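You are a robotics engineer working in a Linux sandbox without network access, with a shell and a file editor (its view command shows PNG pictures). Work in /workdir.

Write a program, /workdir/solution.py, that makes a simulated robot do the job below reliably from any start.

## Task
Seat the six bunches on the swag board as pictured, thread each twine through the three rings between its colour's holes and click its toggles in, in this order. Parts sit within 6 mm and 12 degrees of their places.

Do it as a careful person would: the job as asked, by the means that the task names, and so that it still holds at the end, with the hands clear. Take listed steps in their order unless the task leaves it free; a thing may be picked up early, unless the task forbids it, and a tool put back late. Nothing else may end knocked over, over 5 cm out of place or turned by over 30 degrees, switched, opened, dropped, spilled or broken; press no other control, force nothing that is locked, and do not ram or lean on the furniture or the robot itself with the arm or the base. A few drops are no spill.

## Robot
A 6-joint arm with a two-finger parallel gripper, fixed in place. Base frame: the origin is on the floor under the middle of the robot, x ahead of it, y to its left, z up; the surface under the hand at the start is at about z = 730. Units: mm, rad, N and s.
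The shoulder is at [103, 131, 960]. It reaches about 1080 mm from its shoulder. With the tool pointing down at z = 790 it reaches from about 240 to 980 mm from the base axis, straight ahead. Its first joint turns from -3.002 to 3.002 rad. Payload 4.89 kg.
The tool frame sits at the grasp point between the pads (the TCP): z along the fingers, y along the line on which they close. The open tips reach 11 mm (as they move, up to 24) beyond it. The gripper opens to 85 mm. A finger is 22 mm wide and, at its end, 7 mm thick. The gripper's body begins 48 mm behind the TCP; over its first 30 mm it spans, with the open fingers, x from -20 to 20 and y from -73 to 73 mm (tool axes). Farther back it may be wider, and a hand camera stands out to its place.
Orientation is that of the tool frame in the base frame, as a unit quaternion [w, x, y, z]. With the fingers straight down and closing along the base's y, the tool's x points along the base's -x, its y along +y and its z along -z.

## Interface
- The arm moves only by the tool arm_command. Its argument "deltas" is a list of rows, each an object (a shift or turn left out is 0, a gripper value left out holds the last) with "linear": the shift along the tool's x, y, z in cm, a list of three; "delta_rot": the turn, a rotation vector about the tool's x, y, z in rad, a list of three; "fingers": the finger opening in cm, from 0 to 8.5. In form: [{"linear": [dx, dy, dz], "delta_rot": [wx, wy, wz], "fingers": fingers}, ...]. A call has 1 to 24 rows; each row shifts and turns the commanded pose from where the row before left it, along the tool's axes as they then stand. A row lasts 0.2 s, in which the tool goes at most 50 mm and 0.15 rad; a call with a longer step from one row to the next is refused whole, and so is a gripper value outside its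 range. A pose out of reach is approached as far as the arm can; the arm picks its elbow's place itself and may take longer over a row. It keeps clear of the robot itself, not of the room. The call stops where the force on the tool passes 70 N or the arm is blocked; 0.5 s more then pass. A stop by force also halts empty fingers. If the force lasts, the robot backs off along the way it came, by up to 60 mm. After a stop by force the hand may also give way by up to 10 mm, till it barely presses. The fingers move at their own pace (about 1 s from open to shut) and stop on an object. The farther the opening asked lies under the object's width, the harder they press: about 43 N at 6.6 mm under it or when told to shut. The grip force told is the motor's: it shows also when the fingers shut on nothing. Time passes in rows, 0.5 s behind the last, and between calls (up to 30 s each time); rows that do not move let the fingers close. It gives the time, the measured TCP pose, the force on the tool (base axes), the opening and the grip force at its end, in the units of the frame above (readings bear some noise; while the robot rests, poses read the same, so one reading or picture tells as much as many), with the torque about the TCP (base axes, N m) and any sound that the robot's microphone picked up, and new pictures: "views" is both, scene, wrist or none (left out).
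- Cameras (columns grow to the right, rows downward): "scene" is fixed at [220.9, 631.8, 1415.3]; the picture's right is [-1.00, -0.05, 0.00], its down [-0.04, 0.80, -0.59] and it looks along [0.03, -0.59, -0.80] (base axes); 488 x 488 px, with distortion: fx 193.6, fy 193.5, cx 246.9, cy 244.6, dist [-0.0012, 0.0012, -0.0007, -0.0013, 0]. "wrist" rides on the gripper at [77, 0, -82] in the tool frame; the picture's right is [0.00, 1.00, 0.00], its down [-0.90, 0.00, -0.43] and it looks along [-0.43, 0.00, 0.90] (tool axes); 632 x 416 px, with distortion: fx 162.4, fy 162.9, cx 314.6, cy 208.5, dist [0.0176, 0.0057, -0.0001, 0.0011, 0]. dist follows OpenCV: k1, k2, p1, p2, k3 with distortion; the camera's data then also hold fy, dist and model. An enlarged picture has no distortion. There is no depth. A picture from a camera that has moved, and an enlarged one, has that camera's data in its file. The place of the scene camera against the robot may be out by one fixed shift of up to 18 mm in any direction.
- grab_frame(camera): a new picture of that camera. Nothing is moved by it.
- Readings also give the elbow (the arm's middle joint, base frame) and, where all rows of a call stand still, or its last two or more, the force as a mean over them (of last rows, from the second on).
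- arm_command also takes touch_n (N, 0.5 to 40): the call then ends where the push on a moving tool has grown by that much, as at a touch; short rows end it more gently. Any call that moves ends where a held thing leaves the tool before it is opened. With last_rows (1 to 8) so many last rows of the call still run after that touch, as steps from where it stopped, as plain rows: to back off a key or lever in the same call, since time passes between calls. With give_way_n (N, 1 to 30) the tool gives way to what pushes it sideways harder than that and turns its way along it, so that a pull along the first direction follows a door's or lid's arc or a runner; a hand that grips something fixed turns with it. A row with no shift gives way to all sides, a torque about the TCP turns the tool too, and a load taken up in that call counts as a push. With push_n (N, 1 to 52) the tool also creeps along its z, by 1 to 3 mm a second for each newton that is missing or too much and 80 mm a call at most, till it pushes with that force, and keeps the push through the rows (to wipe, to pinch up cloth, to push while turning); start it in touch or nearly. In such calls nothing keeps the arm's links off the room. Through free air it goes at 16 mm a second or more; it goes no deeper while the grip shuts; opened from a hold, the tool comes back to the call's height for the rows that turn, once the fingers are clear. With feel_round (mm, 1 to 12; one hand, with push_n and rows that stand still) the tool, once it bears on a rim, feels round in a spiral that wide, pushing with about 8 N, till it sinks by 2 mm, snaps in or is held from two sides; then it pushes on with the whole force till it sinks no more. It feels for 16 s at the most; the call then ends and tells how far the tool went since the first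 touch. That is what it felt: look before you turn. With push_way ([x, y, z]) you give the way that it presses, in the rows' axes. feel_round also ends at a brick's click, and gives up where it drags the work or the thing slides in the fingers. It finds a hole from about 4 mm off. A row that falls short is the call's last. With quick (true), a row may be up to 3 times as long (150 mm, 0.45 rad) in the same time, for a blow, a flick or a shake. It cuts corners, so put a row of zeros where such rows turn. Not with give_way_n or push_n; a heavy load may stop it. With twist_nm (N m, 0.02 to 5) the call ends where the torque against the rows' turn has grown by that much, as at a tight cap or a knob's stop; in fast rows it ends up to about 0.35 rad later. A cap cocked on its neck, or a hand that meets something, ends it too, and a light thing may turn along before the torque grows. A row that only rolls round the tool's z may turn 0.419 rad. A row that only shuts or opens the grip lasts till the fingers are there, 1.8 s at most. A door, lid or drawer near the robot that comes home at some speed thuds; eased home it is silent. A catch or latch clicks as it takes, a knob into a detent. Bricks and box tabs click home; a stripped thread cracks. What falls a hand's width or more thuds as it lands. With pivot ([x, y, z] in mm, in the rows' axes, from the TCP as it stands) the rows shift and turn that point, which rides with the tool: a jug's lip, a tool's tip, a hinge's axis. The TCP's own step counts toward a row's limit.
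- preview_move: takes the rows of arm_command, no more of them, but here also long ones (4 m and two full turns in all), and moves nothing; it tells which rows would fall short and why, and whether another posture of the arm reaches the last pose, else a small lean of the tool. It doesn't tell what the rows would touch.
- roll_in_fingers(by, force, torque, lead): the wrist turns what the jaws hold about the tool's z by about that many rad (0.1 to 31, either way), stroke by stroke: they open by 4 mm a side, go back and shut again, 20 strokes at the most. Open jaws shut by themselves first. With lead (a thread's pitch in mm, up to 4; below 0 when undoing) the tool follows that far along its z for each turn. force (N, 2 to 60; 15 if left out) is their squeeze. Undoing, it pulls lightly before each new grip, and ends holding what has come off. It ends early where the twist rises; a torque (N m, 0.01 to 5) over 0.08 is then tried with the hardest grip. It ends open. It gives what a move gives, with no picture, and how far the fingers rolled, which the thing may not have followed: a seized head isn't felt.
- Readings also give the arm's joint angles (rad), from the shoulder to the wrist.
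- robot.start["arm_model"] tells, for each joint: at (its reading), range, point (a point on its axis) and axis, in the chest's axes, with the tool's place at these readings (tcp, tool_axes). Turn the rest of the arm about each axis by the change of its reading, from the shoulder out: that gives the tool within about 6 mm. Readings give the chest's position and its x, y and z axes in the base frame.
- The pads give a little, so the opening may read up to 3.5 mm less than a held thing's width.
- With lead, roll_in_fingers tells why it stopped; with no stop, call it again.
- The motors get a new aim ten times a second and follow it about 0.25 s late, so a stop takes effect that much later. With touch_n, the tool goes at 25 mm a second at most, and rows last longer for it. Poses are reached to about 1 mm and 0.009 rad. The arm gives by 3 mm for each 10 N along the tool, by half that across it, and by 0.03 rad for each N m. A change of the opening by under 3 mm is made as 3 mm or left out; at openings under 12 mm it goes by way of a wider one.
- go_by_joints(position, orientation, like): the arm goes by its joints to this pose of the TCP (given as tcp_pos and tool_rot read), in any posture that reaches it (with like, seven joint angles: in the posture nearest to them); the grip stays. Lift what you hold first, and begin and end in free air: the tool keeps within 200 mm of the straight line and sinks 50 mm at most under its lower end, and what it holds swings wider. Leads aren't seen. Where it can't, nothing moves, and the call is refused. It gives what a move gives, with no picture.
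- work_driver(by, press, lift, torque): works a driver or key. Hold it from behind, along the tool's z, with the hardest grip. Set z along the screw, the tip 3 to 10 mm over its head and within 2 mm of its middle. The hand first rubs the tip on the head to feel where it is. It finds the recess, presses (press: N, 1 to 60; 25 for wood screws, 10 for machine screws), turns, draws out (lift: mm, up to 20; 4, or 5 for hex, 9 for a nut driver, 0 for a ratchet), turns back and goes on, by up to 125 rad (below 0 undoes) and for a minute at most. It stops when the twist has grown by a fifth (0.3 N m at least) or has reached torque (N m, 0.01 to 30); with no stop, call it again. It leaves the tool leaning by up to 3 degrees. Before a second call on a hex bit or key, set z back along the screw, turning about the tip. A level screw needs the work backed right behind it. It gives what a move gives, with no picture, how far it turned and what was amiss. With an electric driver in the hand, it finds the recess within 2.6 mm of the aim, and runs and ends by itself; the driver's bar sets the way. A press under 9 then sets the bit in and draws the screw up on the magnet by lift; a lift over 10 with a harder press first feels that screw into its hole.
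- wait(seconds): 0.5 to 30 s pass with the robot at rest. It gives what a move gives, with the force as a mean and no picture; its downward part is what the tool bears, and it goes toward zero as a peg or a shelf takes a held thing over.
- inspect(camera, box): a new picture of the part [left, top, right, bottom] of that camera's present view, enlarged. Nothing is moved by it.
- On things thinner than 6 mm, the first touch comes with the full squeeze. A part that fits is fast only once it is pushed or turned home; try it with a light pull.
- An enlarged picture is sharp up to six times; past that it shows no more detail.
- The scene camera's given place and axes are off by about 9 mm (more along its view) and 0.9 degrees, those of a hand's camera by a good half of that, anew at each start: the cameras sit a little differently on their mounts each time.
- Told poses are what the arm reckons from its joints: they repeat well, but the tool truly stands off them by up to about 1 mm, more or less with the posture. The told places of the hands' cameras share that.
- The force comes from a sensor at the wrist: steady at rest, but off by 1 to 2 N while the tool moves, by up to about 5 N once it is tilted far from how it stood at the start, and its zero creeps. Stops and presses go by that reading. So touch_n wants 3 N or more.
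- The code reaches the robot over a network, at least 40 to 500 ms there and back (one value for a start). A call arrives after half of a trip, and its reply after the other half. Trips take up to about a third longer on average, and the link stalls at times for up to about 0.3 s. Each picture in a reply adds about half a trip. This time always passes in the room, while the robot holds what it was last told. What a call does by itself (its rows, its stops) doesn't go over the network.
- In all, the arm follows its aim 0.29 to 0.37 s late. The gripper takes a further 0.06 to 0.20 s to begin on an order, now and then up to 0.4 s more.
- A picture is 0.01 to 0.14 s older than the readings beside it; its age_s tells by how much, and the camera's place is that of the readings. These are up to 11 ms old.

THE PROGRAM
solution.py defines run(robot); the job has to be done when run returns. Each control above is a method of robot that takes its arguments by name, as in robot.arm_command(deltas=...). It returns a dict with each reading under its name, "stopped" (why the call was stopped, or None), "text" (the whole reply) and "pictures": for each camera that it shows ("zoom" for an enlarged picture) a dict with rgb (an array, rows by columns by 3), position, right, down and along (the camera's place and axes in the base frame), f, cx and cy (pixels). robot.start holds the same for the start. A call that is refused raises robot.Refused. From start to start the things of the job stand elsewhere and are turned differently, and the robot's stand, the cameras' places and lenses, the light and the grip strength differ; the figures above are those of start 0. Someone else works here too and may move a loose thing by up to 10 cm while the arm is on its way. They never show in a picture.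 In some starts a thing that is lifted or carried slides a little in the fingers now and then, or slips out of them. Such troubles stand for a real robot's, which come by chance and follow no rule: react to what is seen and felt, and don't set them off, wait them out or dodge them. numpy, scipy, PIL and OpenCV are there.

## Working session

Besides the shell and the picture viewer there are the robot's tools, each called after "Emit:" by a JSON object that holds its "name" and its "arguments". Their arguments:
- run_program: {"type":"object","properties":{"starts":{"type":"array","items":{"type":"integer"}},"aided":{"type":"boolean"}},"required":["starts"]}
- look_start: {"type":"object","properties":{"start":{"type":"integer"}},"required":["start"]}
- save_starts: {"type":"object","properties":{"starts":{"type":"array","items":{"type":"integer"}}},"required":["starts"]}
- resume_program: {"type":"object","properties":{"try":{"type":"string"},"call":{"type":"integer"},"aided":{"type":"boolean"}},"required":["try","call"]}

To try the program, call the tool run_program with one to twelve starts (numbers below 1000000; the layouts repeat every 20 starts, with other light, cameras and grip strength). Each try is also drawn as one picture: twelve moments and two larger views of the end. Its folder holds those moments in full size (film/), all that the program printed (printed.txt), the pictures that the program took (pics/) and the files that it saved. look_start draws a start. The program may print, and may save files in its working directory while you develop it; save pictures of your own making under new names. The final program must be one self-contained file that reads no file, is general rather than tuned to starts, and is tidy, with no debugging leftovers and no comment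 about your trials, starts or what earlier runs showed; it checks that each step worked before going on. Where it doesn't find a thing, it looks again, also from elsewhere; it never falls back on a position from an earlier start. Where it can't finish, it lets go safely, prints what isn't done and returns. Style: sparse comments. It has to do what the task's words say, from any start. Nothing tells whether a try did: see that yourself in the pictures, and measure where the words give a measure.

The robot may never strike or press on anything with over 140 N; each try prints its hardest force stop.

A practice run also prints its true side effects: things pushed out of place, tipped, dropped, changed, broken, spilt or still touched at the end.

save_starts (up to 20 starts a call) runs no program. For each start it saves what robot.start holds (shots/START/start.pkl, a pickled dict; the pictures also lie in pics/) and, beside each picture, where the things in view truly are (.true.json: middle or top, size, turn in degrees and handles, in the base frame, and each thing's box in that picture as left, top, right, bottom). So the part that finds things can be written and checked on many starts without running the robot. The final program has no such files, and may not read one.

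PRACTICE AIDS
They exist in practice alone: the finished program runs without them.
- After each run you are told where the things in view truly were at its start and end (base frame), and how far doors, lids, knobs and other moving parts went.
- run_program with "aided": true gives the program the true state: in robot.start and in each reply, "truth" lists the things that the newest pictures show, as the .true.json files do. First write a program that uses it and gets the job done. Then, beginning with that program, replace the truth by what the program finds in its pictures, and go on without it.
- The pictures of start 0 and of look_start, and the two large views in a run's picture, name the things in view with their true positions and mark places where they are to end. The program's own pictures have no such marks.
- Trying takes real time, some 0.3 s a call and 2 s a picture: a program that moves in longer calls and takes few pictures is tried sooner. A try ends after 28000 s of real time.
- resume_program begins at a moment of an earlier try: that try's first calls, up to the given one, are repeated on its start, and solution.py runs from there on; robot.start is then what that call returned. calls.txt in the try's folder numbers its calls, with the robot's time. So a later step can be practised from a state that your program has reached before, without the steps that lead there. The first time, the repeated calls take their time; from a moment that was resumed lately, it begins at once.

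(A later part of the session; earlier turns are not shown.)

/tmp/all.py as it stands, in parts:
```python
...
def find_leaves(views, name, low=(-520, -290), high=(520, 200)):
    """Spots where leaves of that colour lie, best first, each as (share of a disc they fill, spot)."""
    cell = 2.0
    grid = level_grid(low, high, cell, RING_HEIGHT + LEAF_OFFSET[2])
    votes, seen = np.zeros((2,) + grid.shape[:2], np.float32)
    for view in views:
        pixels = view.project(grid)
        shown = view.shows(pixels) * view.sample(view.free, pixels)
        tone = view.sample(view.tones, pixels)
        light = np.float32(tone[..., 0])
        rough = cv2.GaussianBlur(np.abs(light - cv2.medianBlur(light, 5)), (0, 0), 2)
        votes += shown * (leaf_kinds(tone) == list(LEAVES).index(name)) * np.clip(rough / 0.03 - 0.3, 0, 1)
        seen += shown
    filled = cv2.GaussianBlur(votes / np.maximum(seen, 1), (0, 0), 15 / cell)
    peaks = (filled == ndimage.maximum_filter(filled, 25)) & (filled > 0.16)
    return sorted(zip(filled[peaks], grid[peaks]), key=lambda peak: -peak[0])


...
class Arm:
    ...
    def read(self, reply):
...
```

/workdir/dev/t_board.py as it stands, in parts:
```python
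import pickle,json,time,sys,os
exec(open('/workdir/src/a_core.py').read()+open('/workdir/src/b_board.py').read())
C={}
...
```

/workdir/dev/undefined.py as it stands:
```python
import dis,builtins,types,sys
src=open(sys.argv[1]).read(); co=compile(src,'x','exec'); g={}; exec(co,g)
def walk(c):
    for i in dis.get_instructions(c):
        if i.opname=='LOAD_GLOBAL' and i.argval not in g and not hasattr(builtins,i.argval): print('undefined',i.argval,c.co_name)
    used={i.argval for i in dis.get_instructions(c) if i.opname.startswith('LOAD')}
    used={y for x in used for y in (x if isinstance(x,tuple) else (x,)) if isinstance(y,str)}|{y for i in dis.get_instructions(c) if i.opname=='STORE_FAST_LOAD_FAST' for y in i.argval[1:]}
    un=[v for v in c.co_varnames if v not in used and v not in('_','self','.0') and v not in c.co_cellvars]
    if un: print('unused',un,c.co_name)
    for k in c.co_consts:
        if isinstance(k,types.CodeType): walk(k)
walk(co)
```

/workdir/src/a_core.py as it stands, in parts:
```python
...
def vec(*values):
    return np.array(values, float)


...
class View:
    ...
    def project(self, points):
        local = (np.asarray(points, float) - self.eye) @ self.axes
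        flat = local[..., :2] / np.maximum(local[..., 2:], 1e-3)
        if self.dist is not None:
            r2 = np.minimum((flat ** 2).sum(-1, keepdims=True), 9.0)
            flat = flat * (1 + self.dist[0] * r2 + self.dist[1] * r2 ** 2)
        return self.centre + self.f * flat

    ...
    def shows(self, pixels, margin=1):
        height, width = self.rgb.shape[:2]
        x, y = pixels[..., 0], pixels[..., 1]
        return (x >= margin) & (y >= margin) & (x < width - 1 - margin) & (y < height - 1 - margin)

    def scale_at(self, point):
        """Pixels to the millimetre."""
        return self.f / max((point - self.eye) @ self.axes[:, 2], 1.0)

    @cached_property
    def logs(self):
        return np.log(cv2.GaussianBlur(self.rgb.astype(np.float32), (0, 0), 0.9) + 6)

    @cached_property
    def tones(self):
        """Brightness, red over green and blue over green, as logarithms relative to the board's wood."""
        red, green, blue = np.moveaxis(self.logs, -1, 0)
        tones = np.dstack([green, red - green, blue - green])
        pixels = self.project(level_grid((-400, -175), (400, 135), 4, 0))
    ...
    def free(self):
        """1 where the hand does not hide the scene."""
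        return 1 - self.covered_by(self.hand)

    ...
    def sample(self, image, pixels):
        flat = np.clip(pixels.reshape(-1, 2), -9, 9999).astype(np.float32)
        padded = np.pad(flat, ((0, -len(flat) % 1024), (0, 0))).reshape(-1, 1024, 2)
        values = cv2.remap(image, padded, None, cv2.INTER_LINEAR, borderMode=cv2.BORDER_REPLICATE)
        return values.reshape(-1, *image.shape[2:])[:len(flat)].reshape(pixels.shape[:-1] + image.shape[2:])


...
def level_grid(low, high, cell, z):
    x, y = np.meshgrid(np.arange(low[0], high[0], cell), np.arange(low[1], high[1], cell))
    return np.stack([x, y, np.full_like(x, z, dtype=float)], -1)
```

```bash
cd /workdir && cp src_bak_050/d_toggle.py src/d_toggle.py && python3 - <<'EOF'
import re
p='src/a_core.py'
s=open(p).read()
a=s.index("    @cached_property\n    def tones(self):")
b=s.index("    @cached_property\n    def free(self):")
new='''    def tones_against_wood(self, undo_glare):
        """Brightness, red over green and blue over green, as logarithms relative to the board's wood."""
        red, green, blue = np.moveaxis(self.logs, -1, 0)
        tones = np.dstack([green, red - green, blue - green])
        pixels = self.project(level_grid((-400, -175), (400, 135), 4, 0))
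        seen = self.sample(tones, pixels)[self.shows(pixels) & (self.sample(self.free, pixels) > 0.5)]
        # Sunlit wood saturates the picture's red; only its blue still tells how bright it is.
        glaring = undo_glare & (seen[:, 0] + seen[:, 1] > np.log(250))
        wood = (seen[:, 2] < -0.12) & (seen[:, 1] > 0) & (seen[:, 1] < 0.33) & ~glaring
        usual = np.median(seen[wood], 0) if wood.sum() > 50 else vec(5.1, 0.15, -0.32)
        if glaring.sum() > 50:
            usual[0] = np.median((seen[:, 0] + seen[:, 2])[wood | glaring]) - usual[2]
        return tones - np.float32(usual)

    @cached_property
    def tones(self):
        return self.tones_against_wood(undo_glare=False)

    @cached_property
    def leaf_tones(self):
        """Leaves are darker than the wood and do not saturate along with it."""
        return self.tones_against_wood(undo_glare=True)

'''
s=s[:a]+new+s[b:]
open(p,'w').write(s)
p='src/c_bunch.py'
s=open(p).read()
s=s.replace("        tone = view.sample(view.tones, pixels)\n        light","        tone = view.sample(view.leaf_tones, pixels)\n        light")
open(p,'w').write(s)
EOF
diff -r src src_bak_050; cat src/[a-h]_*.py > /tmp/all.py; python3 dev/undefined.py /tmp/all.py; awk 'length>120' /tmp/all.py; ls dev; ls -d runs/* 2>/dev/null | tail -5; ls
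```

```text
diff -r src/a_core.py src_bak_050/a_core.py
141c141,142
<     def tones_against_wood(self, undo_glare):
---
>     @cached_property
>     def tones(self):
147,162c148,149
<         # Sunlit wood saturates the picture's red; only its blue still tells how bright it is.
<         glaring = undo_glare & (seen[:, 0] + seen[:, 1] > np.log(250))
<         wood = (seen[:, 2] < -0.12) & (seen[:, 1] > 0) & (seen[:, 1] < 0.33) & ~glaring
<         usual = np.median(seen[wood], 0) if wood.sum() > 50 else vec(5.1, 0.15, -0.32)
<         if glaring.sum() > 50:
<             usual[0] = np.median((seen[:, 0] + seen[:, 2])[wood | glaring]) - usual[2]
<         return tones - np.float32(usual)
< 
<     @cached_property
<     def tones(self):
<         return self.tones_against_wood(undo_glare=False)
< 
<     @cached_property
<     def leaf_tones(self):
<         """Leaves are darker than the wood and do not saturate along with it."""
<         return self.tones_against_wood(undo_glare=True)
---
>         wood = seen[(seen[:, 2] < -0.12) & (seen[:, 1] > 0) & (seen[:, 1] < 0.33)]
>         return tones - np.float32(np.median(wood, 0) if len(wood) > 50 else (5.1, 0.15, -0.32))
diff -r src/c_bunch.py src_bak_050/c_bunch.py
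148c148
<         tone = view.sample(view.leaf_tones, pixels)
---
>         tone = view.sample(view.tones, pixels)
args.json
base.py
base2.py
cal0.py
data.py
e1.py
e10.py
e11.py
e12.py
e2.py
e3.py
e4.py
e5.py
e6.py
e7.py
e8.py
e9.py
extra.py
f
final_sheet.py
full.py
hook.py
hook2.py
inj.py
lg
meas.py
meas2.py
mk
mont.py
pick.py
res.py
seed
sh.py
sm
st.py
t_b2.py
t_b3.py
t_b4.py
t_board.py
t_bunch.py
t_clip.py
t_cmp.py
t_cmp2.py
t_cmp3.py
t_col.py
t_diag.py
t_fit2.py
t_fit3.py
t_fuzz.py
t_grip.py
t_leaf.py
t_leaf2.py
t_miss.py
t_pin.py
t_push.py
t_skew.py
t_st.py
t_sun.py
t_tab.py
t_tab2.py
t_tab3.py
t_tog.py
t_tog2.py
t_x.py
undefined.py
x3.npy
runs/051_start115
runs/051_start116
runs/051_start117
runs/051_start118
runs/051_start119
dev
pics
runs
shots
solution.py
src
src_bak_029
src_bak_036
src_bak_044
src_bak_049
src_bak_050
start0
```

```bash
cd /workdir && cat src/[a-h]_*.py > solution.py && python3 -c "import solution" && md5sum solution.py && rm -rf __pycache__
```

```text
7732b8f04c5f42ef6f896b91f2b09459  solution.py
```

Emit:
{"name": "run_program", "arguments": {"starts": [120,121,122,123,124,125,126,127,128,129]}}

```text
start 120: the program ran to its end; ended at 915 s after 605 calls; force stops 0; side effects: none; picture: runs/052_start120/film.png
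truly, at the start (base frame, mm): ringed willow bunch middle [539.0, -366.0, 759.0], turned 45.0 degrees; ringed bud bunch middle [688.0, -217.0, 759.0], turned 45.0 degrees; ringed berry bunch middle [391.0, -514.0, 759.0], turned 45.0 degrees; ringed fern bunch middle [762.0, -143.0, 759.0], turned 45.0 degrees; ringed heather bunch middle [465.0, -440.0, 759.0], turned 45.0 degrees; ringed eucalyptus bunch middle [614.0, -292.0, 759.0], turned 45.0 degrees; red twine middle [251.0, -520.0, 743.0]; red toggle middle [334.0, -633.0, 747.0], turned 45.0 degrees; red toggle middle [365.0, -602.0, 747.0], turned 45.0 degrees; blue twine middle [767.0, -3.0, 743.0]; blue toggle middle [881.0, -85.0, 747.0], turned 45.0 degrees; blue toggle middle [850.0, -117.0, 747.0], turned 45.0 degrees; swag board middle [509.0, -261.0, 743.0], turned 45.0 degrees; swag leaflet middle [809.0, -484.0, 863.0], turned -146.0 degrees
truly, at the end (base frame, mm): ringed willow bunch middle [262.0, -402.0, 759.0], turned 45.0 degrees; ringed bud bunch middle [326.0, -339.0, 759.0], turned 45.0 degrees; ringed berry bunch middle [389.0, -275.0, 759.0], turned 45.0 degrees; ringed fern bunch middle [524.0, -141.0, 759.0], turned 45.0 degrees; ringed heather bunch middle [588.0, -78.0, 759.0], turned 45.0 degrees; ringed eucalyptus bunch middle [651.0, -13.0, 759.0], turned 45.0 degrees; red twine middle [262.0, -327.0, 756.0]; red toggle middle [377.0, -169.0, 767.0], turned -129.0 degrees; blue twine middle [575.0, -17.0, 756.0]; blue toggle middle [641.0, 95.0, 767.0], turned -135.0 degrees; blue toggle middle [417.0, -129.0, 767.0], turned -165.0 degrees; swag board middle [509.0, -261.0, 743.0], turned 45.0 degrees
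Done: six bunches seated, two twines threaded, four toggles in.

start 121: the program ran to its end; ended at 913 s after 590 calls; force stops 0; side effects: none; picture: runs/052_start121/film.png
truly, at the start (base frame, mm): ringed willow bunch middle [610.0, -508.0, 759.0], turned 45.0 degrees; ringed bud bunch middle [759.0, -359.0, 759.0], turned 45.0 degrees; ringed berry bunch middle [462.0, -656.0, 759.0], turned 45.0 degrees; ringed fern bunch middle [833.0, -285.0, 759.0], turned 45.0 degrees; ringed heather bunch middle [536.0, -582.0, 759.0], turned 45.0 degrees; ringed eucalyptus bunch middle [684.0, -433.0, 759.0], turned 45.0 degrees; red twine middle [322.0, -661.0, 743.0]; red toggle middle [404.0, -775.0, 747.0], turned 45.0 degrees; red toggle middle [435.0, -744.0, 747.0], turned 45.0 degrees; blue twine middle [838.0, -145.0, 743.0]; blue toggle middle [951.0, -227.0, 747.0], turned 45.0 degrees; blue toggle middle [920.0, -258.0, 747.0], turned 45.0 degrees; swag board middle [580.0, -403.0, 743.0], turned 45.0 degrees
truly, at the end (base frame, mm): ringed willow bunch middle [332.0, -544.0, 759.0], turned 45.0 degrees; ringed bud bunch middle [396.0, -480.0, 759.0], turned 45.0 degrees; ringed berry bunch middle [459.0, -417.0, 759.0], turned 45.0 degrees; ringed fern bunch middle [594.0, -282.0, 759.0], turned 45.0 degrees; ringed heather bunch middle [658.0, -219.0, 759.0], turned 45.0 degrees; ringed eucalyptus bunch middle [721.0, -155.0, 759.0], turned 45.0 degrees; red twine middle [330.0, -471.0, 755.0]; red toggle middle [447.0, -310.0, 767.0], turned 170.0 degrees; blue twine middle [649.0, -153.0, 754.0]; blue toggle middle [711.0, -47.0, 767.0], turned -135.0 degrees; blue toggle middle [487.0, -271.0, 767.0], turned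 -105.0 degrees; swag board middle [580.0, -403.0, 743.0], turned 45.0 degrees
Done: six bunches seated, two twines threaded, four toggles in.

start 122: the program ran to its end; ended at 950 s after 612 calls; force stops 0; side effects: none; picture: runs/052_start122/film.png
truly, at the start (base frame, mm): ringed willow bunch middle [433.0, -472.0, 759.0], turned 45.0 degrees; ringed bud bunch middle [582.0, -323.0, 759.0], turned 45.0 degrees; ringed berry bunch middle [285.0, -621.0, 759.0], turned 45.0 degrees; ringed fern bunch middle [656.0, -249.0, 759.0], turned 45.0 degrees; ringed heather bunch middle [359.0, -546.0, 759.0], turned 45.0 degrees; ringed eucalyptus bunch middle [508.0, -398.0, 759.0], turned 45.0 degrees; red twine middle [145.0, -626.0, 743.0]; red toggle middle [228.0, -739.0, 747.0], turned 45.0 degrees; red toggle middle [259.0, -708.0, 747.0], turned 45.0 degrees; blue twine middle [661.0, -109.0, 743.0]; blue toggle middle [775.0, -192.0, 747.0], turned 45.0 degrees; blue toggle middle [744.0, -223.0, 747.0], turned 45.0 degrees
truly, at the end (base frame, mm): ringed willow bunch middle [155.0, -509.0, 759.0], turned 45.0 degrees; ringed bud bunch middle [219.0, -446.0, 759.0], turned 45.0 degrees; ringed berry bunch middle [282.0, -382.0, 759.0], turned 45.0 degrees; ringed fern bunch middle [416.0, -247.0, 759.0], turned 45.0 degrees; ringed heather bunch middle [480.0, -183.0, 759.0], turned 45.0 degrees; ringed eucalyptus bunch middle [543.0, -120.0, 759.0], turned 45.0 degrees; red twine middle [150.0, -435.0, 754.0]; red toggle middle [47.0, -499.0, 766.0], turned 148.0 degrees; red toggle middle [271.0, -275.0, 767.0], turned -129.0 degrees; blue twine middle [471.0, -117.0, 754.0]; blue toggle middle [535.0, -11.0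, 767.0], turned -105.0 degrees; blue toggle middle [311.0, -235.0, 767.0], turned -104.0 degrees; swag board middle [403.0, -368.0, 743.0], turned 45.0 degrees
Done: six bunches seated, two twines threaded, four toggles in.

start 123: the program ran to its end; ended at 1612 s after 881 calls; force stops 0; side effects: none; picture: runs/052_start123/film.png
truly, at the start (base frame, mm): ringed willow bunch middle [590.0, -78.0, 759.0], turned 90.0 degrees; ringed bud bunch middle [590.0, 132.0, 759.0], turned 90.0 degrees; ringed berry bunch middle [590.0, -288.0, 759.0], turned 90.0 degrees; ringed fern bunch middle [590.0, 238.0, 759.0], turned 90.0 degrees; ringed heather bunch middle [590.0, -182.0, 759.0], turned 90.0 degrees; ringed eucalyptus bunch middle [590.0, 28.0, 759.0], turned 90.0 degrees; red twine middle [495.0, -390.0, 743.0]; red toggle middle [633.0, -412.0, 747.0], turned 90.0 degrees; red toggle middle [633.0, -368.0, 747.0], turned 90.0 degrees; blue twine middle [495.0, 340.0, 743.0]; blue toggle middle [633.0, 362.0, 747.0], turned 90.0 degrees; blue toggle middle [633.0, 318.0, 747.0], turned 90.0 degrees; swag board middle [495.0, -25.0, 743.0], turned 90.0 degrees
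truly, at the end (base frame, mm): ringed willow bunch middle [421.0, -301.0, 759.0], turned 89.0 degrees; ringed bud bunch middle [419.0, -210.0, 759.0], turned 90.0 degrees; ringed berry bunch middle [419.0, -120.0, 759.0], turned 90.0 degrees; ringed fern bunch middle [419.0, 70.0, 759.0], turned 90.0 degrees; ringed heather bunch middle [420.0, 160.0, 759.0], turned 90.0 degrees; ringed eucalyptus bunch middle [420.0, 250.0, 759.0], turned 90.0 degrees; red twine middle [364.0, -250.0, 755.0]; red toggle middle [336.0, -370.0, 767.0], turned -91.0 degrees; red toggle middle [336.0, -53.0, 767.0], turned 155.0 degrees; blue twine middle [368.0, 197.0, 756.0]; blue toggle middle [336.0, 320.0, 766.0], turned -74.0 degrees; blue toggle middle [336.0, 3.0, 767.0], turned 26.0 degrees; swag board middle [495.0, -25.0, 743.0], turned 90.0 degrees
Done: six bunches seated, two twines threaded, four toggles in.

start 124: the program ran to its end; ended at 1821 s after 1170 calls; force stops 0; side effects: none; picture: runs/052_start124/film.png
truly, at the start (base frame, mm): ringed willow bunch middle [610.0, -437.0, 759.0], turned 45.0 degrees; ringed bud bunch middle [759.0, -288.0, 759.0], turned 45.0 degrees; ringed berry bunch middle [462.0, -585.0, 759.0], turned 45.0 degrees; ringed fern bunch middle [833.0, -214.0, 759.0], turned 45.0 degrees; ringed heather bunch middle [536.0, -511.0, 759.0], turned 45.0 degrees; ringed eucalyptus bunch middle [684.0, -362.0, 759.0], turned 45.0 degrees; red twine middle [322.0, -590.0, 743.0]; red toggle middle [404.0, -704.0, 747.0], turned 45.0 degrees; red toggle middle [435.0, -673.0, 747.0], turned 45.0 degrees; blue twine middle [838.0, -74.0, 743.0]; blue toggle middle [951.0, -156.0, 747.0], turned 45.0 degrees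; blue toggle middle [920.0, -187.0, 747.0], turned 45.0 degrees; swag board middle [580.0, -332.0, 743.0], turned 45.0 degrees
truly, at the end (base frame, mm): ringed willow bunch middle [332.0, -473.0, 759.0], turned 45.0 degrees; ringed bud bunch middle [396.0, -410.0, 759.0], turned 44.0 degrees; ringed berry bunch middle [459.0, -346.0, 759.0], turned 45.0 degrees; ringed fern bunch middle [593.0, -212.0, 759.0], turned 45.0 degrees; ringed heather bunch middle [657.0, -149.0, 759.0], turned 45.0 degrees; ringed eucalyptus bunch middle [720.0, -84.0, 759.0], turned 45.0 degrees; red twine middle [329.0, -400.0, 755.0]; red toggle middle [224.0, -464.0, 767.0], turned -161.0 degrees; red toggle middle [448.0, -240.0, 767.0], turned 170.0 degrees; blue twine middle [696.0, -76.0, 746.0]; blue toggle middle [783.0, -38.0, 747.0], turned -84.0 degrees; blue toggle middle [500.0, -180.0, 763.0], turned -93.0 degrees; swag board middle [580.0, -332.0, 743.0], turned 45.0 degrees; marble vase stand middle [1119.0, 179.0, 746.0], turned -135.0 degrees
Stopped: a blue toggle would not click in
Not done: click in the inner blue toggle; click in the outer blue toggle

start 125: the program ran to its end; ended at 1012 s after 626 calls; force stops 0; side effects: none; picture: runs/052_start125/film.png
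truly, at the start (base frame, mm): ringed willow bunch middle [504.0, -472.0, 759.0], turned 45.0 degrees; ringed bud bunch middle [652.0, -324.0, 759.0], turned 45.0 degrees; ringed berry bunch middle [355.0, -621.0, 759.0], turned 45.0 degrees; ringed fern bunch middle [727.0, -249.0, 759.0], turned 45.0 degrees; ringed heather bunch middle [430.0, -546.0, 759.0], turned 45.0 degrees; ringed eucalyptus bunch middle [578.0, -398.0, 759.0], turned 45.0 degrees; red twine middle [216.0, -626.0, 743.0]; red toggle middle [298.0, -739.0, 747.0], turned 45.0 degrees; red toggle middle [329.0, -708.0, 747.0], turned 45.0 degrees; blue twine middle [732.0, -110.0, 743.0]; blue toggle middle [845.0, -192.0, 747.0], turned 45.0 degrees; blue toggle middle [814.0, -223.0, 747.0], turned 45.0 degrees
truly, at the end (base frame, mm): ringed willow bunch middle [225.0, -508.0, 759.0], turned 45.0 degrees; ringed bud bunch middle [289.0, -446.0, 759.0], turned 45.0 degrees; ringed berry bunch middle [353.0, -382.0, 759.0], turned 44.0 degrees; ringed fern bunch middle [487.0, -247.0, 759.0], turned 45.0 degrees; ringed heather bunch middle [550.0, -184.0, 759.0], turned 45.0 degrees; ringed eucalyptus bunch middle [615.0, -120.0, 759.0], turned 45.0 degrees; red twine middle [226.0, -435.0, 756.0]; red toggle middle [341.0, -275.0, 767.0], turned 169.0 degrees; blue twine middle [542.0, -118.0, 755.0]; blue toggle middle [605.0, -12.0, 767.0], turned -134.0 degrees; blue toggle middle [381.0, -236.0, 767.0], turned 180.0 degrees; swag board middle [474.0, -368.0, 743.0], turned 45.0 degrees
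Done: six bunches seated, two twines threaded, four toggles in.

start 126: the program ran to its end; ended at 1080 s after 620 calls; force stops 0; side effects: none; picture: runs/052_start126/film.png
truly, at the start (base frame, mm): ringed willow bunch middle [539.0, -437.0, 759.0], turned 45.0 degrees; ringed bud bunch middle [688.0, -288.0, 759.0], turned 45.0 degrees; ringed berry bunch middle [391.0, -585.0, 759.0], turned 45.0 degrees; ringed fern bunch middle [762.0, -214.0, 759.0], turned 45.0 degrees; ringed heather bunch middle [465.0, -511.0, 759.0], turned 45.0 degrees; ringed eucalyptus bunch middle [614.0, -362.0, 759.0], turned 45.0 degrees; red twine middle [251.0, -590.0, 743.0]; red toggle middle [334.0, -704.0, 747.0], turned 45.0 degrees; red toggle middle [365.0, -673.0, 747.0], turned 45.0 degrees; blue twine middle [767.0, -74.0, 743.0]; blue toggle middle [881.0, -156.0, 747.0], turned 45.0 degrees; blue toggle middle [850.0, -187.0, 747.0], turned 45.0 degrees; swag board middle [509.0, -332.0, 743.0], turned 45.0 degrees
truly, at the end (base frame, mm): ringed willow bunch middle [261.0, -473.0, 759.0], turned 45.0 degrees; ringed bud bunch middle [326.0, -410.0, 759.0], turned 45.0 degrees; ringed berry bunch middle [389.0, -346.0, 759.0], turned 45.0 degrees; ringed fern bunch middle [523.0, -212.0, 759.0], turned 45.0 degrees; ringed heather bunch middle [587.0, -149.0, 759.0], turned 45.0 degrees; ringed eucalyptus bunch middle [649.0, -84.0, 759.0], turned 45.0 degrees; red twine middle [257.0, -400.0, 754.0]; red toggle middle [153.0, -464.0, 767.0], turned 173.0 degrees; red toggle middle [377.0, -240.0, 767.0], turned 170.0 degrees; blue twine middle [576.0, -86.0, 756.0]; blue toggle middle [641.0, 24.0, 767.0], turned -135.0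 degrees; blue toggle middle [417.0, -200.0, 767.0], turned -20.0 degrees; swag board middle [509.0, -332.0, 743.0], turned 45.0 degrees
Done: six bunches seated, two twines threaded, four toggles in.

start 127: the program ran to its end; ended at 1059 s after 704 calls; force stops 0; side effects: none; picture: runs/052_start127/film.png
truly, at the start (base frame, mm): ringed willow bunch middle [504.0, -472.0, 759.0], turned 45.0 degrees; ringed bud bunch middle [652.0, -324.0, 759.0], turned 45.0 degrees; ringed berry bunch middle [355.0, -621.0, 759.0], turned 45.0 degrees; ringed fern bunch middle [727.0, -249.0, 759.0], turned 45.0 degrees; ringed heather bunch middle [430.0, -546.0, 759.0], turned 45.0 degrees; ringed eucalyptus bunch middle [578.0, -398.0, 759.0], turned 45.0 degrees; red twine middle [216.0, -626.0, 743.0]; red toggle middle [298.0, -739.0, 747.0], turned 45.0 degrees; red toggle middle [329.0, -708.0, 747.0], turned 45.0 degrees; blue twine middle [732.0, -110.0, 743.0]; blue toggle middle [845.0, -192.0, 747.0], turned 45.0 degrees; blue toggle middle [814.0, -223.0, 747.0], turned 45.0 degrees; swag board middle [474.0, -368.0, 743.0], turned 45.0 degrees
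truly, at the end (base frame, mm): ringed willow bunch middle [224.0, -507.0, 759.0], turned 45.0 degrees; ringed bud bunch middle [290.0, -446.0, 759.0], turned 45.0 degrees; ringed berry bunch middle [353.0, -382.0, 759.0], turned 45.0 degrees; ringed fern bunch middle [487.0, -248.0, 759.0], turned 45.0 degrees; ringed heather bunch middle [551.0, -184.0, 759.0], turned 45.0 degrees; ringed eucalyptus bunch middle [614.0, -120.0, 759.0], turned 45.0 degrees; red twine middle [221.0, -436.0, 755.0]; red toggle middle [117.0, -499.0, 767.0], turned 173.0 degrees; red toggle middle [341.0, -275.0, 767.0], turned -129.0 degrees; blue twine middle [540.0, -122.0, 756.0]; blue toggle middle [605.0, -11.0, 767.0], turned -134.0 degrees; blue toggle middle [381.0, -236.0, 767.0], turned -45.0 degrees; swag board middle [474.0, -368.0, 743.0], turned 45.0 degrees
Done: six bunches seated, two twines threaded, four toggles in.

start 128: the program ran to its end; ended at 990 s after 617 calls; force stops 0; side effects: none; picture: runs/052_start128/film.png
truly, at the start (base frame, mm): ringed willow bunch middle [575.0, -543.0, 759.0], turned 45.0 degrees; ringed bud bunch middle [723.0, -394.0, 759.0], turned 45.0 degrees; ringed berry bunch middle [426.0, -691.0, 759.0], turned 45.0 degrees; ringed fern bunch middle [816.0, -317.0, 759.0], turned 51.0 degrees; ringed heather bunch middle [501.0, -617.0, 759.0], turned 45.0 degrees; ringed eucalyptus bunch middle [649.0, -468.0, 759.0], turned 45.0 degrees; red twine middle [287.0, -696.0, 743.0]; red toggle middle [369.0, -810.0, 747.0], turned 45.0 degrees; red toggle middle [400.0, -779.0, 747.0], turned 45.0 degrees; blue twine middle [803.0, -180.0, 743.0]; blue toggle middle [916.0, -262.0, 747.0], turned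 45.0 degrees; blue toggle middle [885.0, -293.0, 747.0], turned 45.0 degrees
truly, at the end (base frame, mm): ringed willow bunch middle [296.0, -580.0, 759.0], turned 45.0 degrees; ringed bud bunch middle [360.0, -517.0, 759.0], turned 45.0 degrees; ringed berry bunch middle [423.0, -452.0, 759.0], turned 44.0 degrees; ringed fern bunch middle [557.0, -317.0, 759.0], turned 45.0 degrees; ringed heather bunch middle [623.0, -256.0, 759.0], turned 45.0 degrees; ringed eucalyptus bunch middle [686.0, -192.0, 759.0], turned 45.0 degrees; red twine middle [293.0, -508.0, 755.0]; red toggle middle [188.0, -570.0, 767.0], turned -161.0 degrees; red toggle middle [412.0, -346.0, 767.0], turned -162.0 degrees; blue twine middle [611.0, -192.0, 756.0]; blue toggle middle [676.0, -82.0, 767.0], turned -131.0 degrees; blue toggle middle [452.0, -306.0, 767.0], turned -16.0 degrees; swag board middle [545.0, -438.0, 743.0], turned 45.0 degrees
Done: six bunches seated, two twines threaded, four toggles in.

start 129: the program ran to its end; ended at 1111 s after 613 calls; force stops 0; side effects: none; picture: runs/052_start129/film.png
truly, at the start (base frame, mm): ringed willow bunch middle [610.0, -508.0, 759.0], turned 45.0 degrees; ringed bud bunch middle [759.0, -359.0, 759.0], turned 45.0 degrees; ringed berry bunch middle [462.0, -656.0, 759.0], turned 45.0 degrees; ringed fern bunch middle [833.0, -285.0, 759.0], turned 45.0 degrees; ringed heather bunch middle [536.0, -582.0, 759.0], turned 45.0 degrees; ringed eucalyptus bunch middle [684.0, -433.0, 759.0], turned 45.0 degrees; red twine middle [322.0, -661.0, 743.0]; red toggle middle [404.0, -775.0, 747.0], turned 45.0 degrees; red toggle middle [435.0, -744.0, 747.0], turned 45.0 degrees; blue twine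 middle [838.0, -145.0, 743.0]; blue toggle middle [951.0, -227.0, 747.0], turned 45.0 degrees; blue toggle middle [920.0, -258.0, 747.0], turned 45.0 degrees; swag board middle [580.0, -403.0, 743.0], turned 45.0 degrees
truly, at the end (base frame, mm): ringed willow bunch middle [333.0, -545.0, 759.0], turned 45.0 degrees; ringed bud bunch middle [395.0, -481.0, 759.0], turned 44.0 degrees; ringed berry bunch middle [460.0, -418.0, 759.0], turned 44.0 degrees; ringed fern bunch middle [593.0, -283.0, 759.0], turned 45.0 degrees; ringed heather bunch middle [657.0, -220.0, 759.0], turned 45.0 degrees; ringed eucalyptus bunch middle [721.0, -156.0, 759.0], turned 45.0 degrees; red twine middle [334.0, -471.0, 756.0]; red toggle middle [224.0, -535.0, 767.0], turned -134.0 degrees; red toggle middle [448.0, -311.0, 767.0], turned 110.0 degrees; blue twine middle [648.0, -152.0, 754.0]; blue toggle middle [712.0, -47.0, 767.0], turned -120.0 degrees; blue toggle middle [487.0, -271.0, 767.0], turned -140.0 degrees; swag board middle [580.0, -403.0, 743.0], turned 45.0 degrees
Done: six bunches seated, two twines threaded, four toggles in.
```

View /workdir/runs/052_start124/film.png

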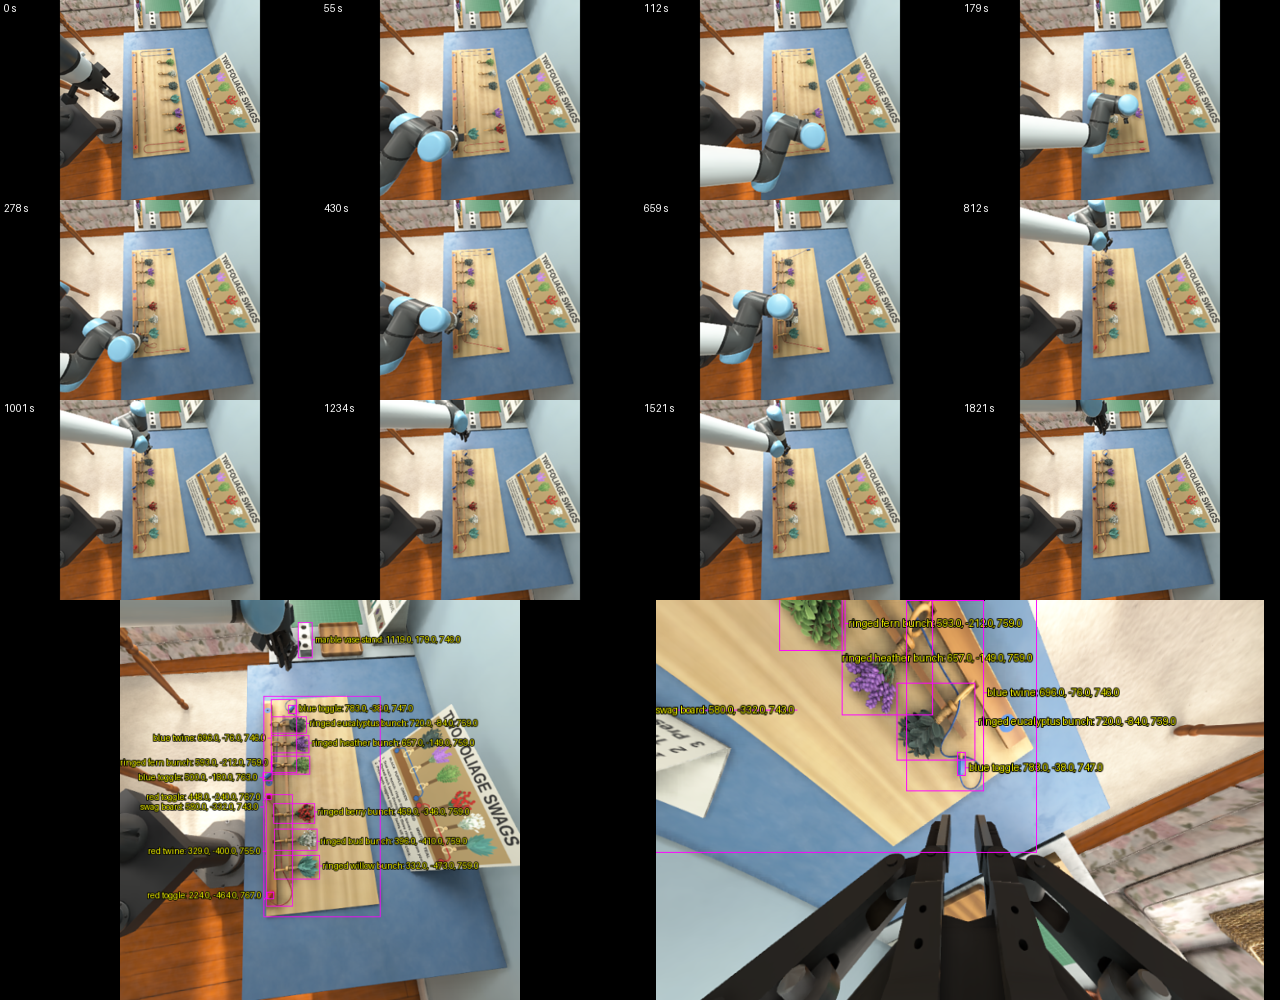

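```bash
cd /workdir && ls runs/052_start124 && ls runs/052_start124/pics | wc -l && sed -n 1,5p runs/052_start124/calls.txt | cut -c1-260 && cat dev/pick.py dev/extra.py
```

```text
calls.txt
film
film.png
pics
printed.txt
solution.py
558
1 2.9 s arm_command
2 3.1 s inspect
3 3.5 s inspect
4 5.3 s arm_command
5 5.5 s inspect
import sys,glob,cv2,numpy as np
rows=[]
for a in sys.argv[1:]:
    s,lo,hi=map(int,a.split(':'))
    d=glob.glob(f'/workdir/runs/05[0-9]_start{s}')[0]
    fs=[f for f in sorted(glob.glob(d+'/pics/*_zoom.png'),key=lambda f:int(f.split('/')[-1].split('_')[0])) if lo<=int(f.split('/')[-1].split('_')[0])<=hi]
    ims=[]
    for f in fs[:10]:
        i=cv2.imread(f); h,w=i.shape[:2]; i=cv2.resize(i[:,(w-h)//2:(w+h)//2],(180,180),interpolation=cv2.INTER_AREA); cv2.putText(i,f'{s}/'+f.split('/')[-1][:3],(3,14),0,0.45,(0,255,255),1,cv2.LINE_AA); ims.append(i)
    rows.append(np.hstack(ims+[np.zeros_like(ims[0])]*(10-len(ims))))
cv2.imwrite('/workdir/pics/a.png',np.vstack(rows))
import sys,glob,json,difflib,numpy as np
B={100:(509,-261,45),101:(580,-403,45),102:(403,-368,45),103:(495,-25,90),104:(580,-332,45),105:(474,-368,45),106:(509,-332,45),107:(474,-368,45),108:(545,-438,45),109:(580,-403,45),
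110:(495,125,90),111:(403,-368,45),112:(545,-367,45),113:(438,-332,45),114:(439,-403,45),115:(580,-403,45),116:(545,-297,45),117:(509,-332,45),118:(509,-332,45),119:(474,-297,45)}
def seq(s):
    d=glob.glob(f'/workdir/runs/05[01]_start{s}')[0]; x,y,a=B[s]; a=np.radians(a); R=np.array([[np.cos(a),-np.sin(a)],[np.sin(a),np.cos(a)]]); out=[]
    for f in sorted(glob.glob(d+'/pics/*_zoom.json'),key=lambda f:int(f.split('/')[-1].split('_')[0])):
        j=json.load(open(f)); import PIL.Image as I; w,h=I.open(f[:-4]+'png').size
        r=np.array(j['along'])+np.array(j['right'])*(w/2-j['cx'])/j['f']+np.array(j['down'])*(h/2-j['cy'])/j['f']
        p=np.array(j['position']); p=p+r*(756-p[2])/r[2]
        out.append((int(f.split('/')[-1].split('_')[0]),(p[:2]-(x,y))@R))
    return out
if __name__=='__main__':
    base=seq(101)
    for s in B:
        q=seq(s); n,m=len(base),len(q)
        D=np.zeros((n+1,m+1)); D[0]=np.arange(m+1); D[:,0]=np.arange(n+1)
        c=lambda i,j: 0.02*np.linalg.norm(base[i][1]-q[j][1]) if np.linalg.norm(base[i][1]-q[j][1])<35 else 1.9
        for i in range(n):
            for j in range(m): D[i+1,j+1]=min(D[i,j]+c(i,j),D[i,j+1]+1,D[i+1,j]+1)
        i,j,ex=n,m,[]
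        while i and j:
            if abs(D[i,j]-D[i-1,j-1]-c(i-1,j-1))<1e-9: i-=1;j-=1
            elif abs(D[i,j]-D[i,j-1]-1)<1e-9: j-=1; ex.append(j)
            else: i-=1
        ex=ex[::-1]; print(s,m-n,' '.join(f'{q[j][0]}({q[j][1][0]:.0f},{q[j][1][1]:.0f})' for j in ex if j>62),'| early',sum(j<=62 for j in ex))
```

```bash
cd /workdir && sed -n 305,425p src/h_job.py
```

```text
    def let_toggle_go(self, hole, hold):
        self.toggles[hole] = hold.part(self.arm.pose)
        self.release(max(self.arm.opening + 4.5, 12))

    def best_grip(self, hole, toggle, parts, least_gap):
        """The best grip on one of those parts of a toggle that the arm can reach, as (pose, part, opening), or None."""
        balls = self.obstacles(hole)
        grips = [(*grip, part) for part in parts for grip in
                 toggle_grips(end_for_end(toggle) if part == "twine" else toggle, part != "body", balls)
                 if grip[1] > least_gap]
        for _, _, pose, opening, part in sorted(grips, key=lambda grip: -grip[0])[:12]:
            if self.can_reach(pose):
                return pose, part, opening
        return None

    def landings(self, hole, u):
        """Where a toggle may be laid near u, each as (spot, heading), the best first."""
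        side, rail = side_of(hole), vec(u, HOLE_V - 1.5, RAIL_TOP)
        if abs(u) > SLOTS[-1]:
            return [(vec(side * (SLOTS[-1] + 80), v, 0), TO_RAIL + side * turned)
                    for v, turned in ((60, 0.9), (10, 0.4), (60, 1.5))]
        if abs(u) > SLOTS[3]:
            return [(rail, TO_RAIL + side * turned) for turned in (np.pi / 2, 1.9)]
        places = [(rail, TO_RAIL + side * 0.6), (rail, TO_RAIL + side * np.pi / 2),
                  (vec(side * 12, 50, 0), TO_RAIL + side * 0.3), (vec(0, 50, 0), TO_RAIL - side * 1.0)]
        laid = [Part((*(spot + TOGGLE_FLAT * UP), 0, 0, yaw)) for spot, yaw in places]
        return [places[i] for i in np.argsort([self.steep_grip(hole, part) is None for part in laid], kind="stable")]

    def way_down(self, hole, hold, spot, yaw):
        """Poses that bring a held toggle down on the level surface at a spot, with the least drop."""
        pitches = np.radians(np.arange(-32, 33, 4))
        lifts = 0.4 + (np.c_[-np.sin(pitches), np.cos(pitches)] @ TOGGLE_SECTIONS.T).max(1)
        poses = [hold.pose(spot + lift * UP, yaw, pitch) for lift, pitch in zip(lifts, pitches)]
        extra = np.maximum(1.2 - clearances(poses, self.arm.opening + 5, self.obstacles(hole)), 0)
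        best = np.argmin(lifts + extra)
        down = self.arm.in_range(poses[best].shifted(extra[best] * UP))
        height = max(down.tip[2] + 9, self.arm.aim.tip[2], 52 * (apart(down.tip, self.arm.aim.tip) > 60))
        return [self.arm.aim.at_height(height), down.at_height(height), down.shifted(9 * UP), down]

    def lay(self, hole, hold, u):
        arm = self.arm
        ways = [self.way_down(hole, hold, *landing) for landing in self.landings(hole, u)]
        *way, down = next((way for way in ways if arm.can(*way)), ways[-1])
        self.carry(*way, step=12)
        if arm.opening > 2:
            self.carry(down if apart(arm.aim.tip, down.tip) < 4 else arm.aim.at_height(down.tip[2]), step=4, touch_n=4)
        self.let_toggle_go(hole, hold)

    def tow(self, hole, toggle, length):
        """Draw a toggle backward by its twine; False if there is no room to take that."""
        grip = self.best_grip(hole, toggle, ["twine"], -0.5)
        hold = grip and self.take_toggle(hole, toggle, *grip)
        if hold:
            back = vec(-np.sign(toggle.axis[0]) * length, 0, 0.7)
            back[1] = np.clip(CHANNEL_MIDDLE - toggle.at((REAR, 0, 0))[1], -0.2 * length, 0.2 * length)
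            self.carry(self.arm.aim.shifted(back), step=3, touch_n=6)
            self.let_toggle_go(hole, hold)
        return grip is not None

    def roll_over(self, hole, toggle, point):
        """Roll a toggle away from the nearer rail by one facet, with the slanted fingertips on its upper edge."""
        arm, balls = self.arm, self.obstacles(hole)
        out = np.sign(point[1] - CHANNEL_MIDDLE)
        wall, top = (RAILS[0][2], RAILS[0][4]) if out > 0 else (RAILS[1][3], RAILS[1][4])
        edge = point + vec(0, out * TOGGLE_RIDGE / 2 / max(abs(toggle.axis[0]), 0.5), TOGGLE_FLAT)
        for tilt in np.radians((-28, 55, 45)):
            slope = -tilt % (np.pi / 2)
            across = vec(0, out * np.cos(slope), -np.sin(slope))
            corner = edge + across * min(6.0, (vec(edge[0], wall, top) - edge) @ across - 0.9)
            pose = Pose(corner, TO_RAIL, out * tilt)
            poses = [pose.shifted(vec(aside, 0, 0) + FINGER_HALF_WIDTH * np.sign(out * tilt) * pose.axes[:, 0])
                     for aside in (0, -4, 4, -8, 8)]
            pose = next((pose for pose, gap in zip(poses, clearances(poses, 0, balls)) if gap > 0.4), None)
            if pose and self.can_reach(pose):
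                self.go(pose.shifted(9 * UP), fingers=0)
                arm.move(pose.shifted(-3 * UP), step=2, touch_n=3)
                arm.move(arm.aim.shifted(vec(0, -12.5 * out, -0.8)), step=1.5, touch_n=15)
                arm.move(arm.aim.at_height(56), step=8)
                return True
        return False

    def line_up(self, hole, toggle):
        """Close the fingers on a toggle's upper facets, to bring it to the middle between the rails."""
        arm = self.arm
        pose = min((Pose((toggle.at((2.5, 0, 0))[0], CHANNEL_MIDDLE, 10.7), yaw) for yaw in (0, np.pi)),
                   key=lambda pose: abs(arm.twist(pose)))
        if clearances([pose], 26, self.obstacles(hole))[0] < 0.3:
            return False
        self.go(pose.at_height(22), fingers=26)
        arm.move(pose, step=3, touch_n=4)
        arm.set_fingers(9.5)
        self.release(18)
        return True

    def make_room(self, hole, toggle):
        """Shift a toggle that the fingers cannot take where it lies; False if there is no way to."""
        if RAILS[1][3] < toggle.middle[1] < RAILS[0][2]:
            for ring in self.bunches.values():
                ahead = (ring.middle[0] - toggle.middle[0]) * np.sign(toggle.axis[0])
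                wanted = 8 if ahead < 5 else 44
                if -12 < ahead < wanted - 2 and self.tow(hole, toggle, wanted - ahead):
                    return True
            ends = toggle.at([(x, 0, 0) for x in (-7, 12)])
            off = np.abs(ends[:, 1] - CHANNEL_MIDDLE) * (abs(toggle.axis[1]) < 0.57)
            point = 0.2 * ends[off.argmin()] + 0.8 * ends[off.argmax()] if abs(toggle.axis[1]) > 0.15 else ends.mean(0)
            if off.max() > 6.5 and self.roll_over(hole, toggle, point):
                return True
            if off.max() > 1.5 and self.line_up(hole, toggle):
                return True
        return self.tow(hole, toggle, 20)

    def nudge(self, hole, toggle):
        """Push or drag a toggle a little toward open space; after tries in vain, in ever more varied ways."""
        arm, spread = self.arm, min(0.7 + 0.3 * self.vain_tries, 3)
        strokes = toggle_strokes(toggle, self.obstacles(hole), 5 * spread)
        for _, start, end in sorted(strokes, key=lambda stroke: self.random.normal(-stroke[0], spread))[:10]:
            flip = np.pi * (abs(arm.twist(start)) > np.pi / 2)
            start, end = (Pose((*pose.tip[:2], end.tip[2]), pose.angles[0] + flip) for pose in (start, end))
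            if self.can_reach(start) and self.go(start.shifted(15 * UP).at_least(40), fingers=0):
                arm.move(start, step=3, touch_n=3)
                if arm.pose.tip[2] < start.tip[2] + 4.5:
```

```bash
cd /workdir && awk '$2>760 && $2<960' runs/052_start124/calls.txt | cut -c1-120 | tr '\n' ';' | sed 's/arm_command/ac/g; s/ s / /g' | fold -w 200; echo; ls runs/052_start124/pics | sed -n '270,320p' | tr '\n' ' '; cat dev/mk dev/hook.py | head -120
```

```text
475 762.1 ac;476 762.3 inspect;477 764.2 ac;478 764.4 inspect;479 765.5 preview_move;480 768.3 ac;481 768.6 inspect;482 771.2 ac;483 772.8 ac;484 774.4 ac;485 774.7 preview_move;486 780.3 ac;487 783.9
 ac;488 784.2 preview_move;489 784.4 preview_move;490 784.6 preview_move;491 790.2 ac;492 791.7 ac;493 793.1 ac;494 794.9 ac;495 796.4 ac;496 799.5 ac;497 799.7 inspect;498 801.5 ac;499 801.8 inspect;
500 804.1 preview_move;501 805.8 ac;502 806.0 inspect;503 808.8 ac;504 810.2 ac;505 812.0 ac;506 812.3 preview_move;507 815.4 ac;508 816.8 ac;509 818.0 ac;510 819.8 ac;511 821.6 ac;512 821.8 inspect;5
13 823.8 ac;514 824.0 inspect;515 826.9 preview_move;516 828.5 ac;517 828.8 inspect;518 831.5 ac;519 833.0 ac;520 834.8 ac;521 835.1 preview_move;522 837.3 ac;523 838.8 ac;524 840.0 ac;525 841.8 ac;52
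6 844.5 ac;527 844.7 inspect;528 847.4 ac;529 847.6 inspect;530 848.9 preview_move;531 851.3 preview_move;532 852.9 ac;533 853.2 inspect;534 856.1 ac;535 858.0 ac;536 860.0 ac;537 860.3 preview_move;5
38 862.3 ac;539 863.7 ac;540 865.5 ac;541 867.4 ac;542 869.0 ac;543 869.2 inspect;544 871.0 ac;545 871.2 inspect;546 872.5 preview_move;547 874.7 preview_move;548 876.4 ac;549 876.6 inspect;550 879.6 
ac;551 881.1 ac;552 883.1 ac;553 883.4 preview_move;554 885.4 ac;555 886.8 ac;556 888.6 ac;557 890.5 ac;558 892.2 ac;559 892.5 inspect;560 894.3 ac;561 894.5 inspect;562 895.5 preview_move;563 897.5 p
review_move;564 899.1 ac;565 899.4 inspect;566 902.4 ac;567 903.8 ac;568 905.8 ac;569 906.1 preview_move;570 908.1 ac;571 909.5 ac;572 910.7 ac;573 912.6 ac;574 914.2 ac;575 914.4 inspect;576 916.2 ac
;577 916.4 inspect;578 917.6 preview_move;579 921.1 preview_move;580 924.1 ac;581 927.3 ac;582 929.5 ac;583 930.9 ac;584 933.2 ac;585 936.2 ac;586 936.4 inspect;587 938.2 ac;588 938.4 inspect;589 939.
7 preview_move;590 941.6 preview_move;591 943.4 ac;592 943.6 inspect;593 946.6 ac;594 948.2 ac;595 950.2 ac;596 950.5 preview_move;597 952.9 ac;598 954.4 ac;599 955.6 ac;600 957.4 ac;
329_zoom.png 332_zoom.json 332_zoom.png 342_zoom.json 342_zoom.png 344_zoom.json 344_zoom.png 347_zoom.json 347_zoom.png 359_zoom.json 359_zoom.png 361_zoom.json 361_zoom.png 363_zoom.json 363_zoom.png 365_zoom.json 365_zoom.png 367_zoom.json 367_zoom.png 370_zoom.json 370_zoom.png 372_zoom.json 372_zoom.png 374_zoom.json 374_zoom.png 384_zoom.json 384_zoom.png 386_zoom.json 386_zoom.png 389_zoom.json 389_zoom.png 401_zoom.json 401_zoom.png 403_zoom.json 403_zoom.png 405_zoom.json 405_zoom.png 407_zoom.json 407_zoom.png 409_zoom.json 409_zoom.png 412_zoom.json 412_zoom.png 414_zoom.json 414_zoom.png 416_zoom.json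 416_zoom.png 426_zoom.json 426_zoom.png 428_zoom.json 428_zoom.png #!/bin/bash
cd /workdir; cat src/[a-h]_*.py dev/hook.py dev/hook2.py dev/res.py dev/${1:-full}.py > solution.py; python3 -m pyflakes solution.py 2>/dev/null | head; python3 -c "import ast;ast.parse(open('solution.py').read())"

# ======== development hooks ========
import pickle, time, os, sys, traceback
np.set_printoptions(suppress=True, precision=1, linewidth=200)
_LOG = open('log.txt', 'w')
def log(*a):
    _LOG.write(' '.join(str(x) for x in a) + '\n'); _LOG.flush()
class _Dev: arm=None; truth=[]; n=0; calls=0
def _who():
    return '/'.join(f.name for f in traceback.extract_stack()[:-2] if f.name not in ('<module>','run','_run','<listcomp>','<lambda>') and f.filename==_who.__code__.co_filename)[-60:]
def things(word=''):
    a=_Dev.arm
    return [(t['name'].replace('ringed ','').replace(' bunch',''), a.frame.from_base(t['centre']), None if 'yaw' not in t else round(float(np.degrees(wrap(np.radians(t['yaw'])-a.frame.yaw)))), t.get('tilt')) for t in _Dev.truth if word in t['name']]
class _Proxy:
    def __init__(s, r): s._r=r; s.start=dict(r.start); s.Refused=r.Refused; s._fix()
    def _fix(s):
        if 'wrist' not in (s.start.get('pictures') or {}):
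            s.start.update({k:v for k,v in s._r.wait(seconds=0.5).items() if k!='arm_model'}); s.start['pictures']=s._r.grab_frame(camera='wrist')['pictures']
    def __getattr__(s, k):
        def f(**kw):
            rep=getattr(s._r,k)(**kw); _Dev.calls+=1
            if rep.get('truth') is not None and rep.get('pictures'): _Dev.truth=rep['truth']
            extra=[l for l in rep['text'].split('\n') if 'sound' in l or 'heard' in l]
            if extra: log('   SOUND',extra)
            return rep
        return f
def show(p): return f'{p.middle} r{np.degrees(p.roll):.0f} p{np.degrees(p.pitch):.1f} y{np.degrees(wrap(p.yaw)):.1f} s{p.score:.2f}'
def _wrap():
    init,move,look,setf=Arm.__init__,Arm.move,Arm.look,Arm.set_fingers
    def _init(s,r): _Dev.arm=s; init(s,r)
    def _move(s,*g,**k):
        ok=move(s,*g,**k); e=s.pose.tip-g[-1].tip
        log(f'#{_Dev.calls} move',g[-1].tip,np.round(np.degrees(g[-1].angles)),'err',e,'F',s.force,'o',s.opening,'' if ok else 'STOP '+str(s.reply['stopped'])[:70],s.reply['t'])
        return ok
    def _setf(s,o):
        r=setf(s,o); log(f'#{_Dev.calls} fingers',o,r,s.reply['grasp_force'],'F',s.force); return r
    def _look(s,*a,**k):
        v=look(s,*a,**k); _Dev.n+=1; v.n=_Dev.n
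        pic={a:b for a,b in v.picture.items() if a!='rgb'}
        cv2.imwrite(f'v{v.n:03d}.jpg',v.rgb[:,:,::-1],[cv2.IMWRITE_JPEG_QUALITY,97,cv2.IMWRITE_JPEG_SAMPLING_FACTOR,cv2.IMWRITE_JPEG_SAMPLING_FACTOR_444])
        pickle.dump(dict(pic=pic,origin=s.frame.origin,yaw=s.frame.yaw,mount=s.mount,tip=s.pose.tip,angles=s.pose.angles,opening=s.opening,truth=things(),who=_who(),tag=getattr(_Dev,'tag','')),open(f'v{v.n:03d}.pkl','wb'))
        log(f'#{_Dev.calls} look v{v.n:03d}',_who()); return v
    Arm.__init__,Arm.move,Arm.look,Arm.set_fingers=_init,_move,_look,_setf
_wrap()
```

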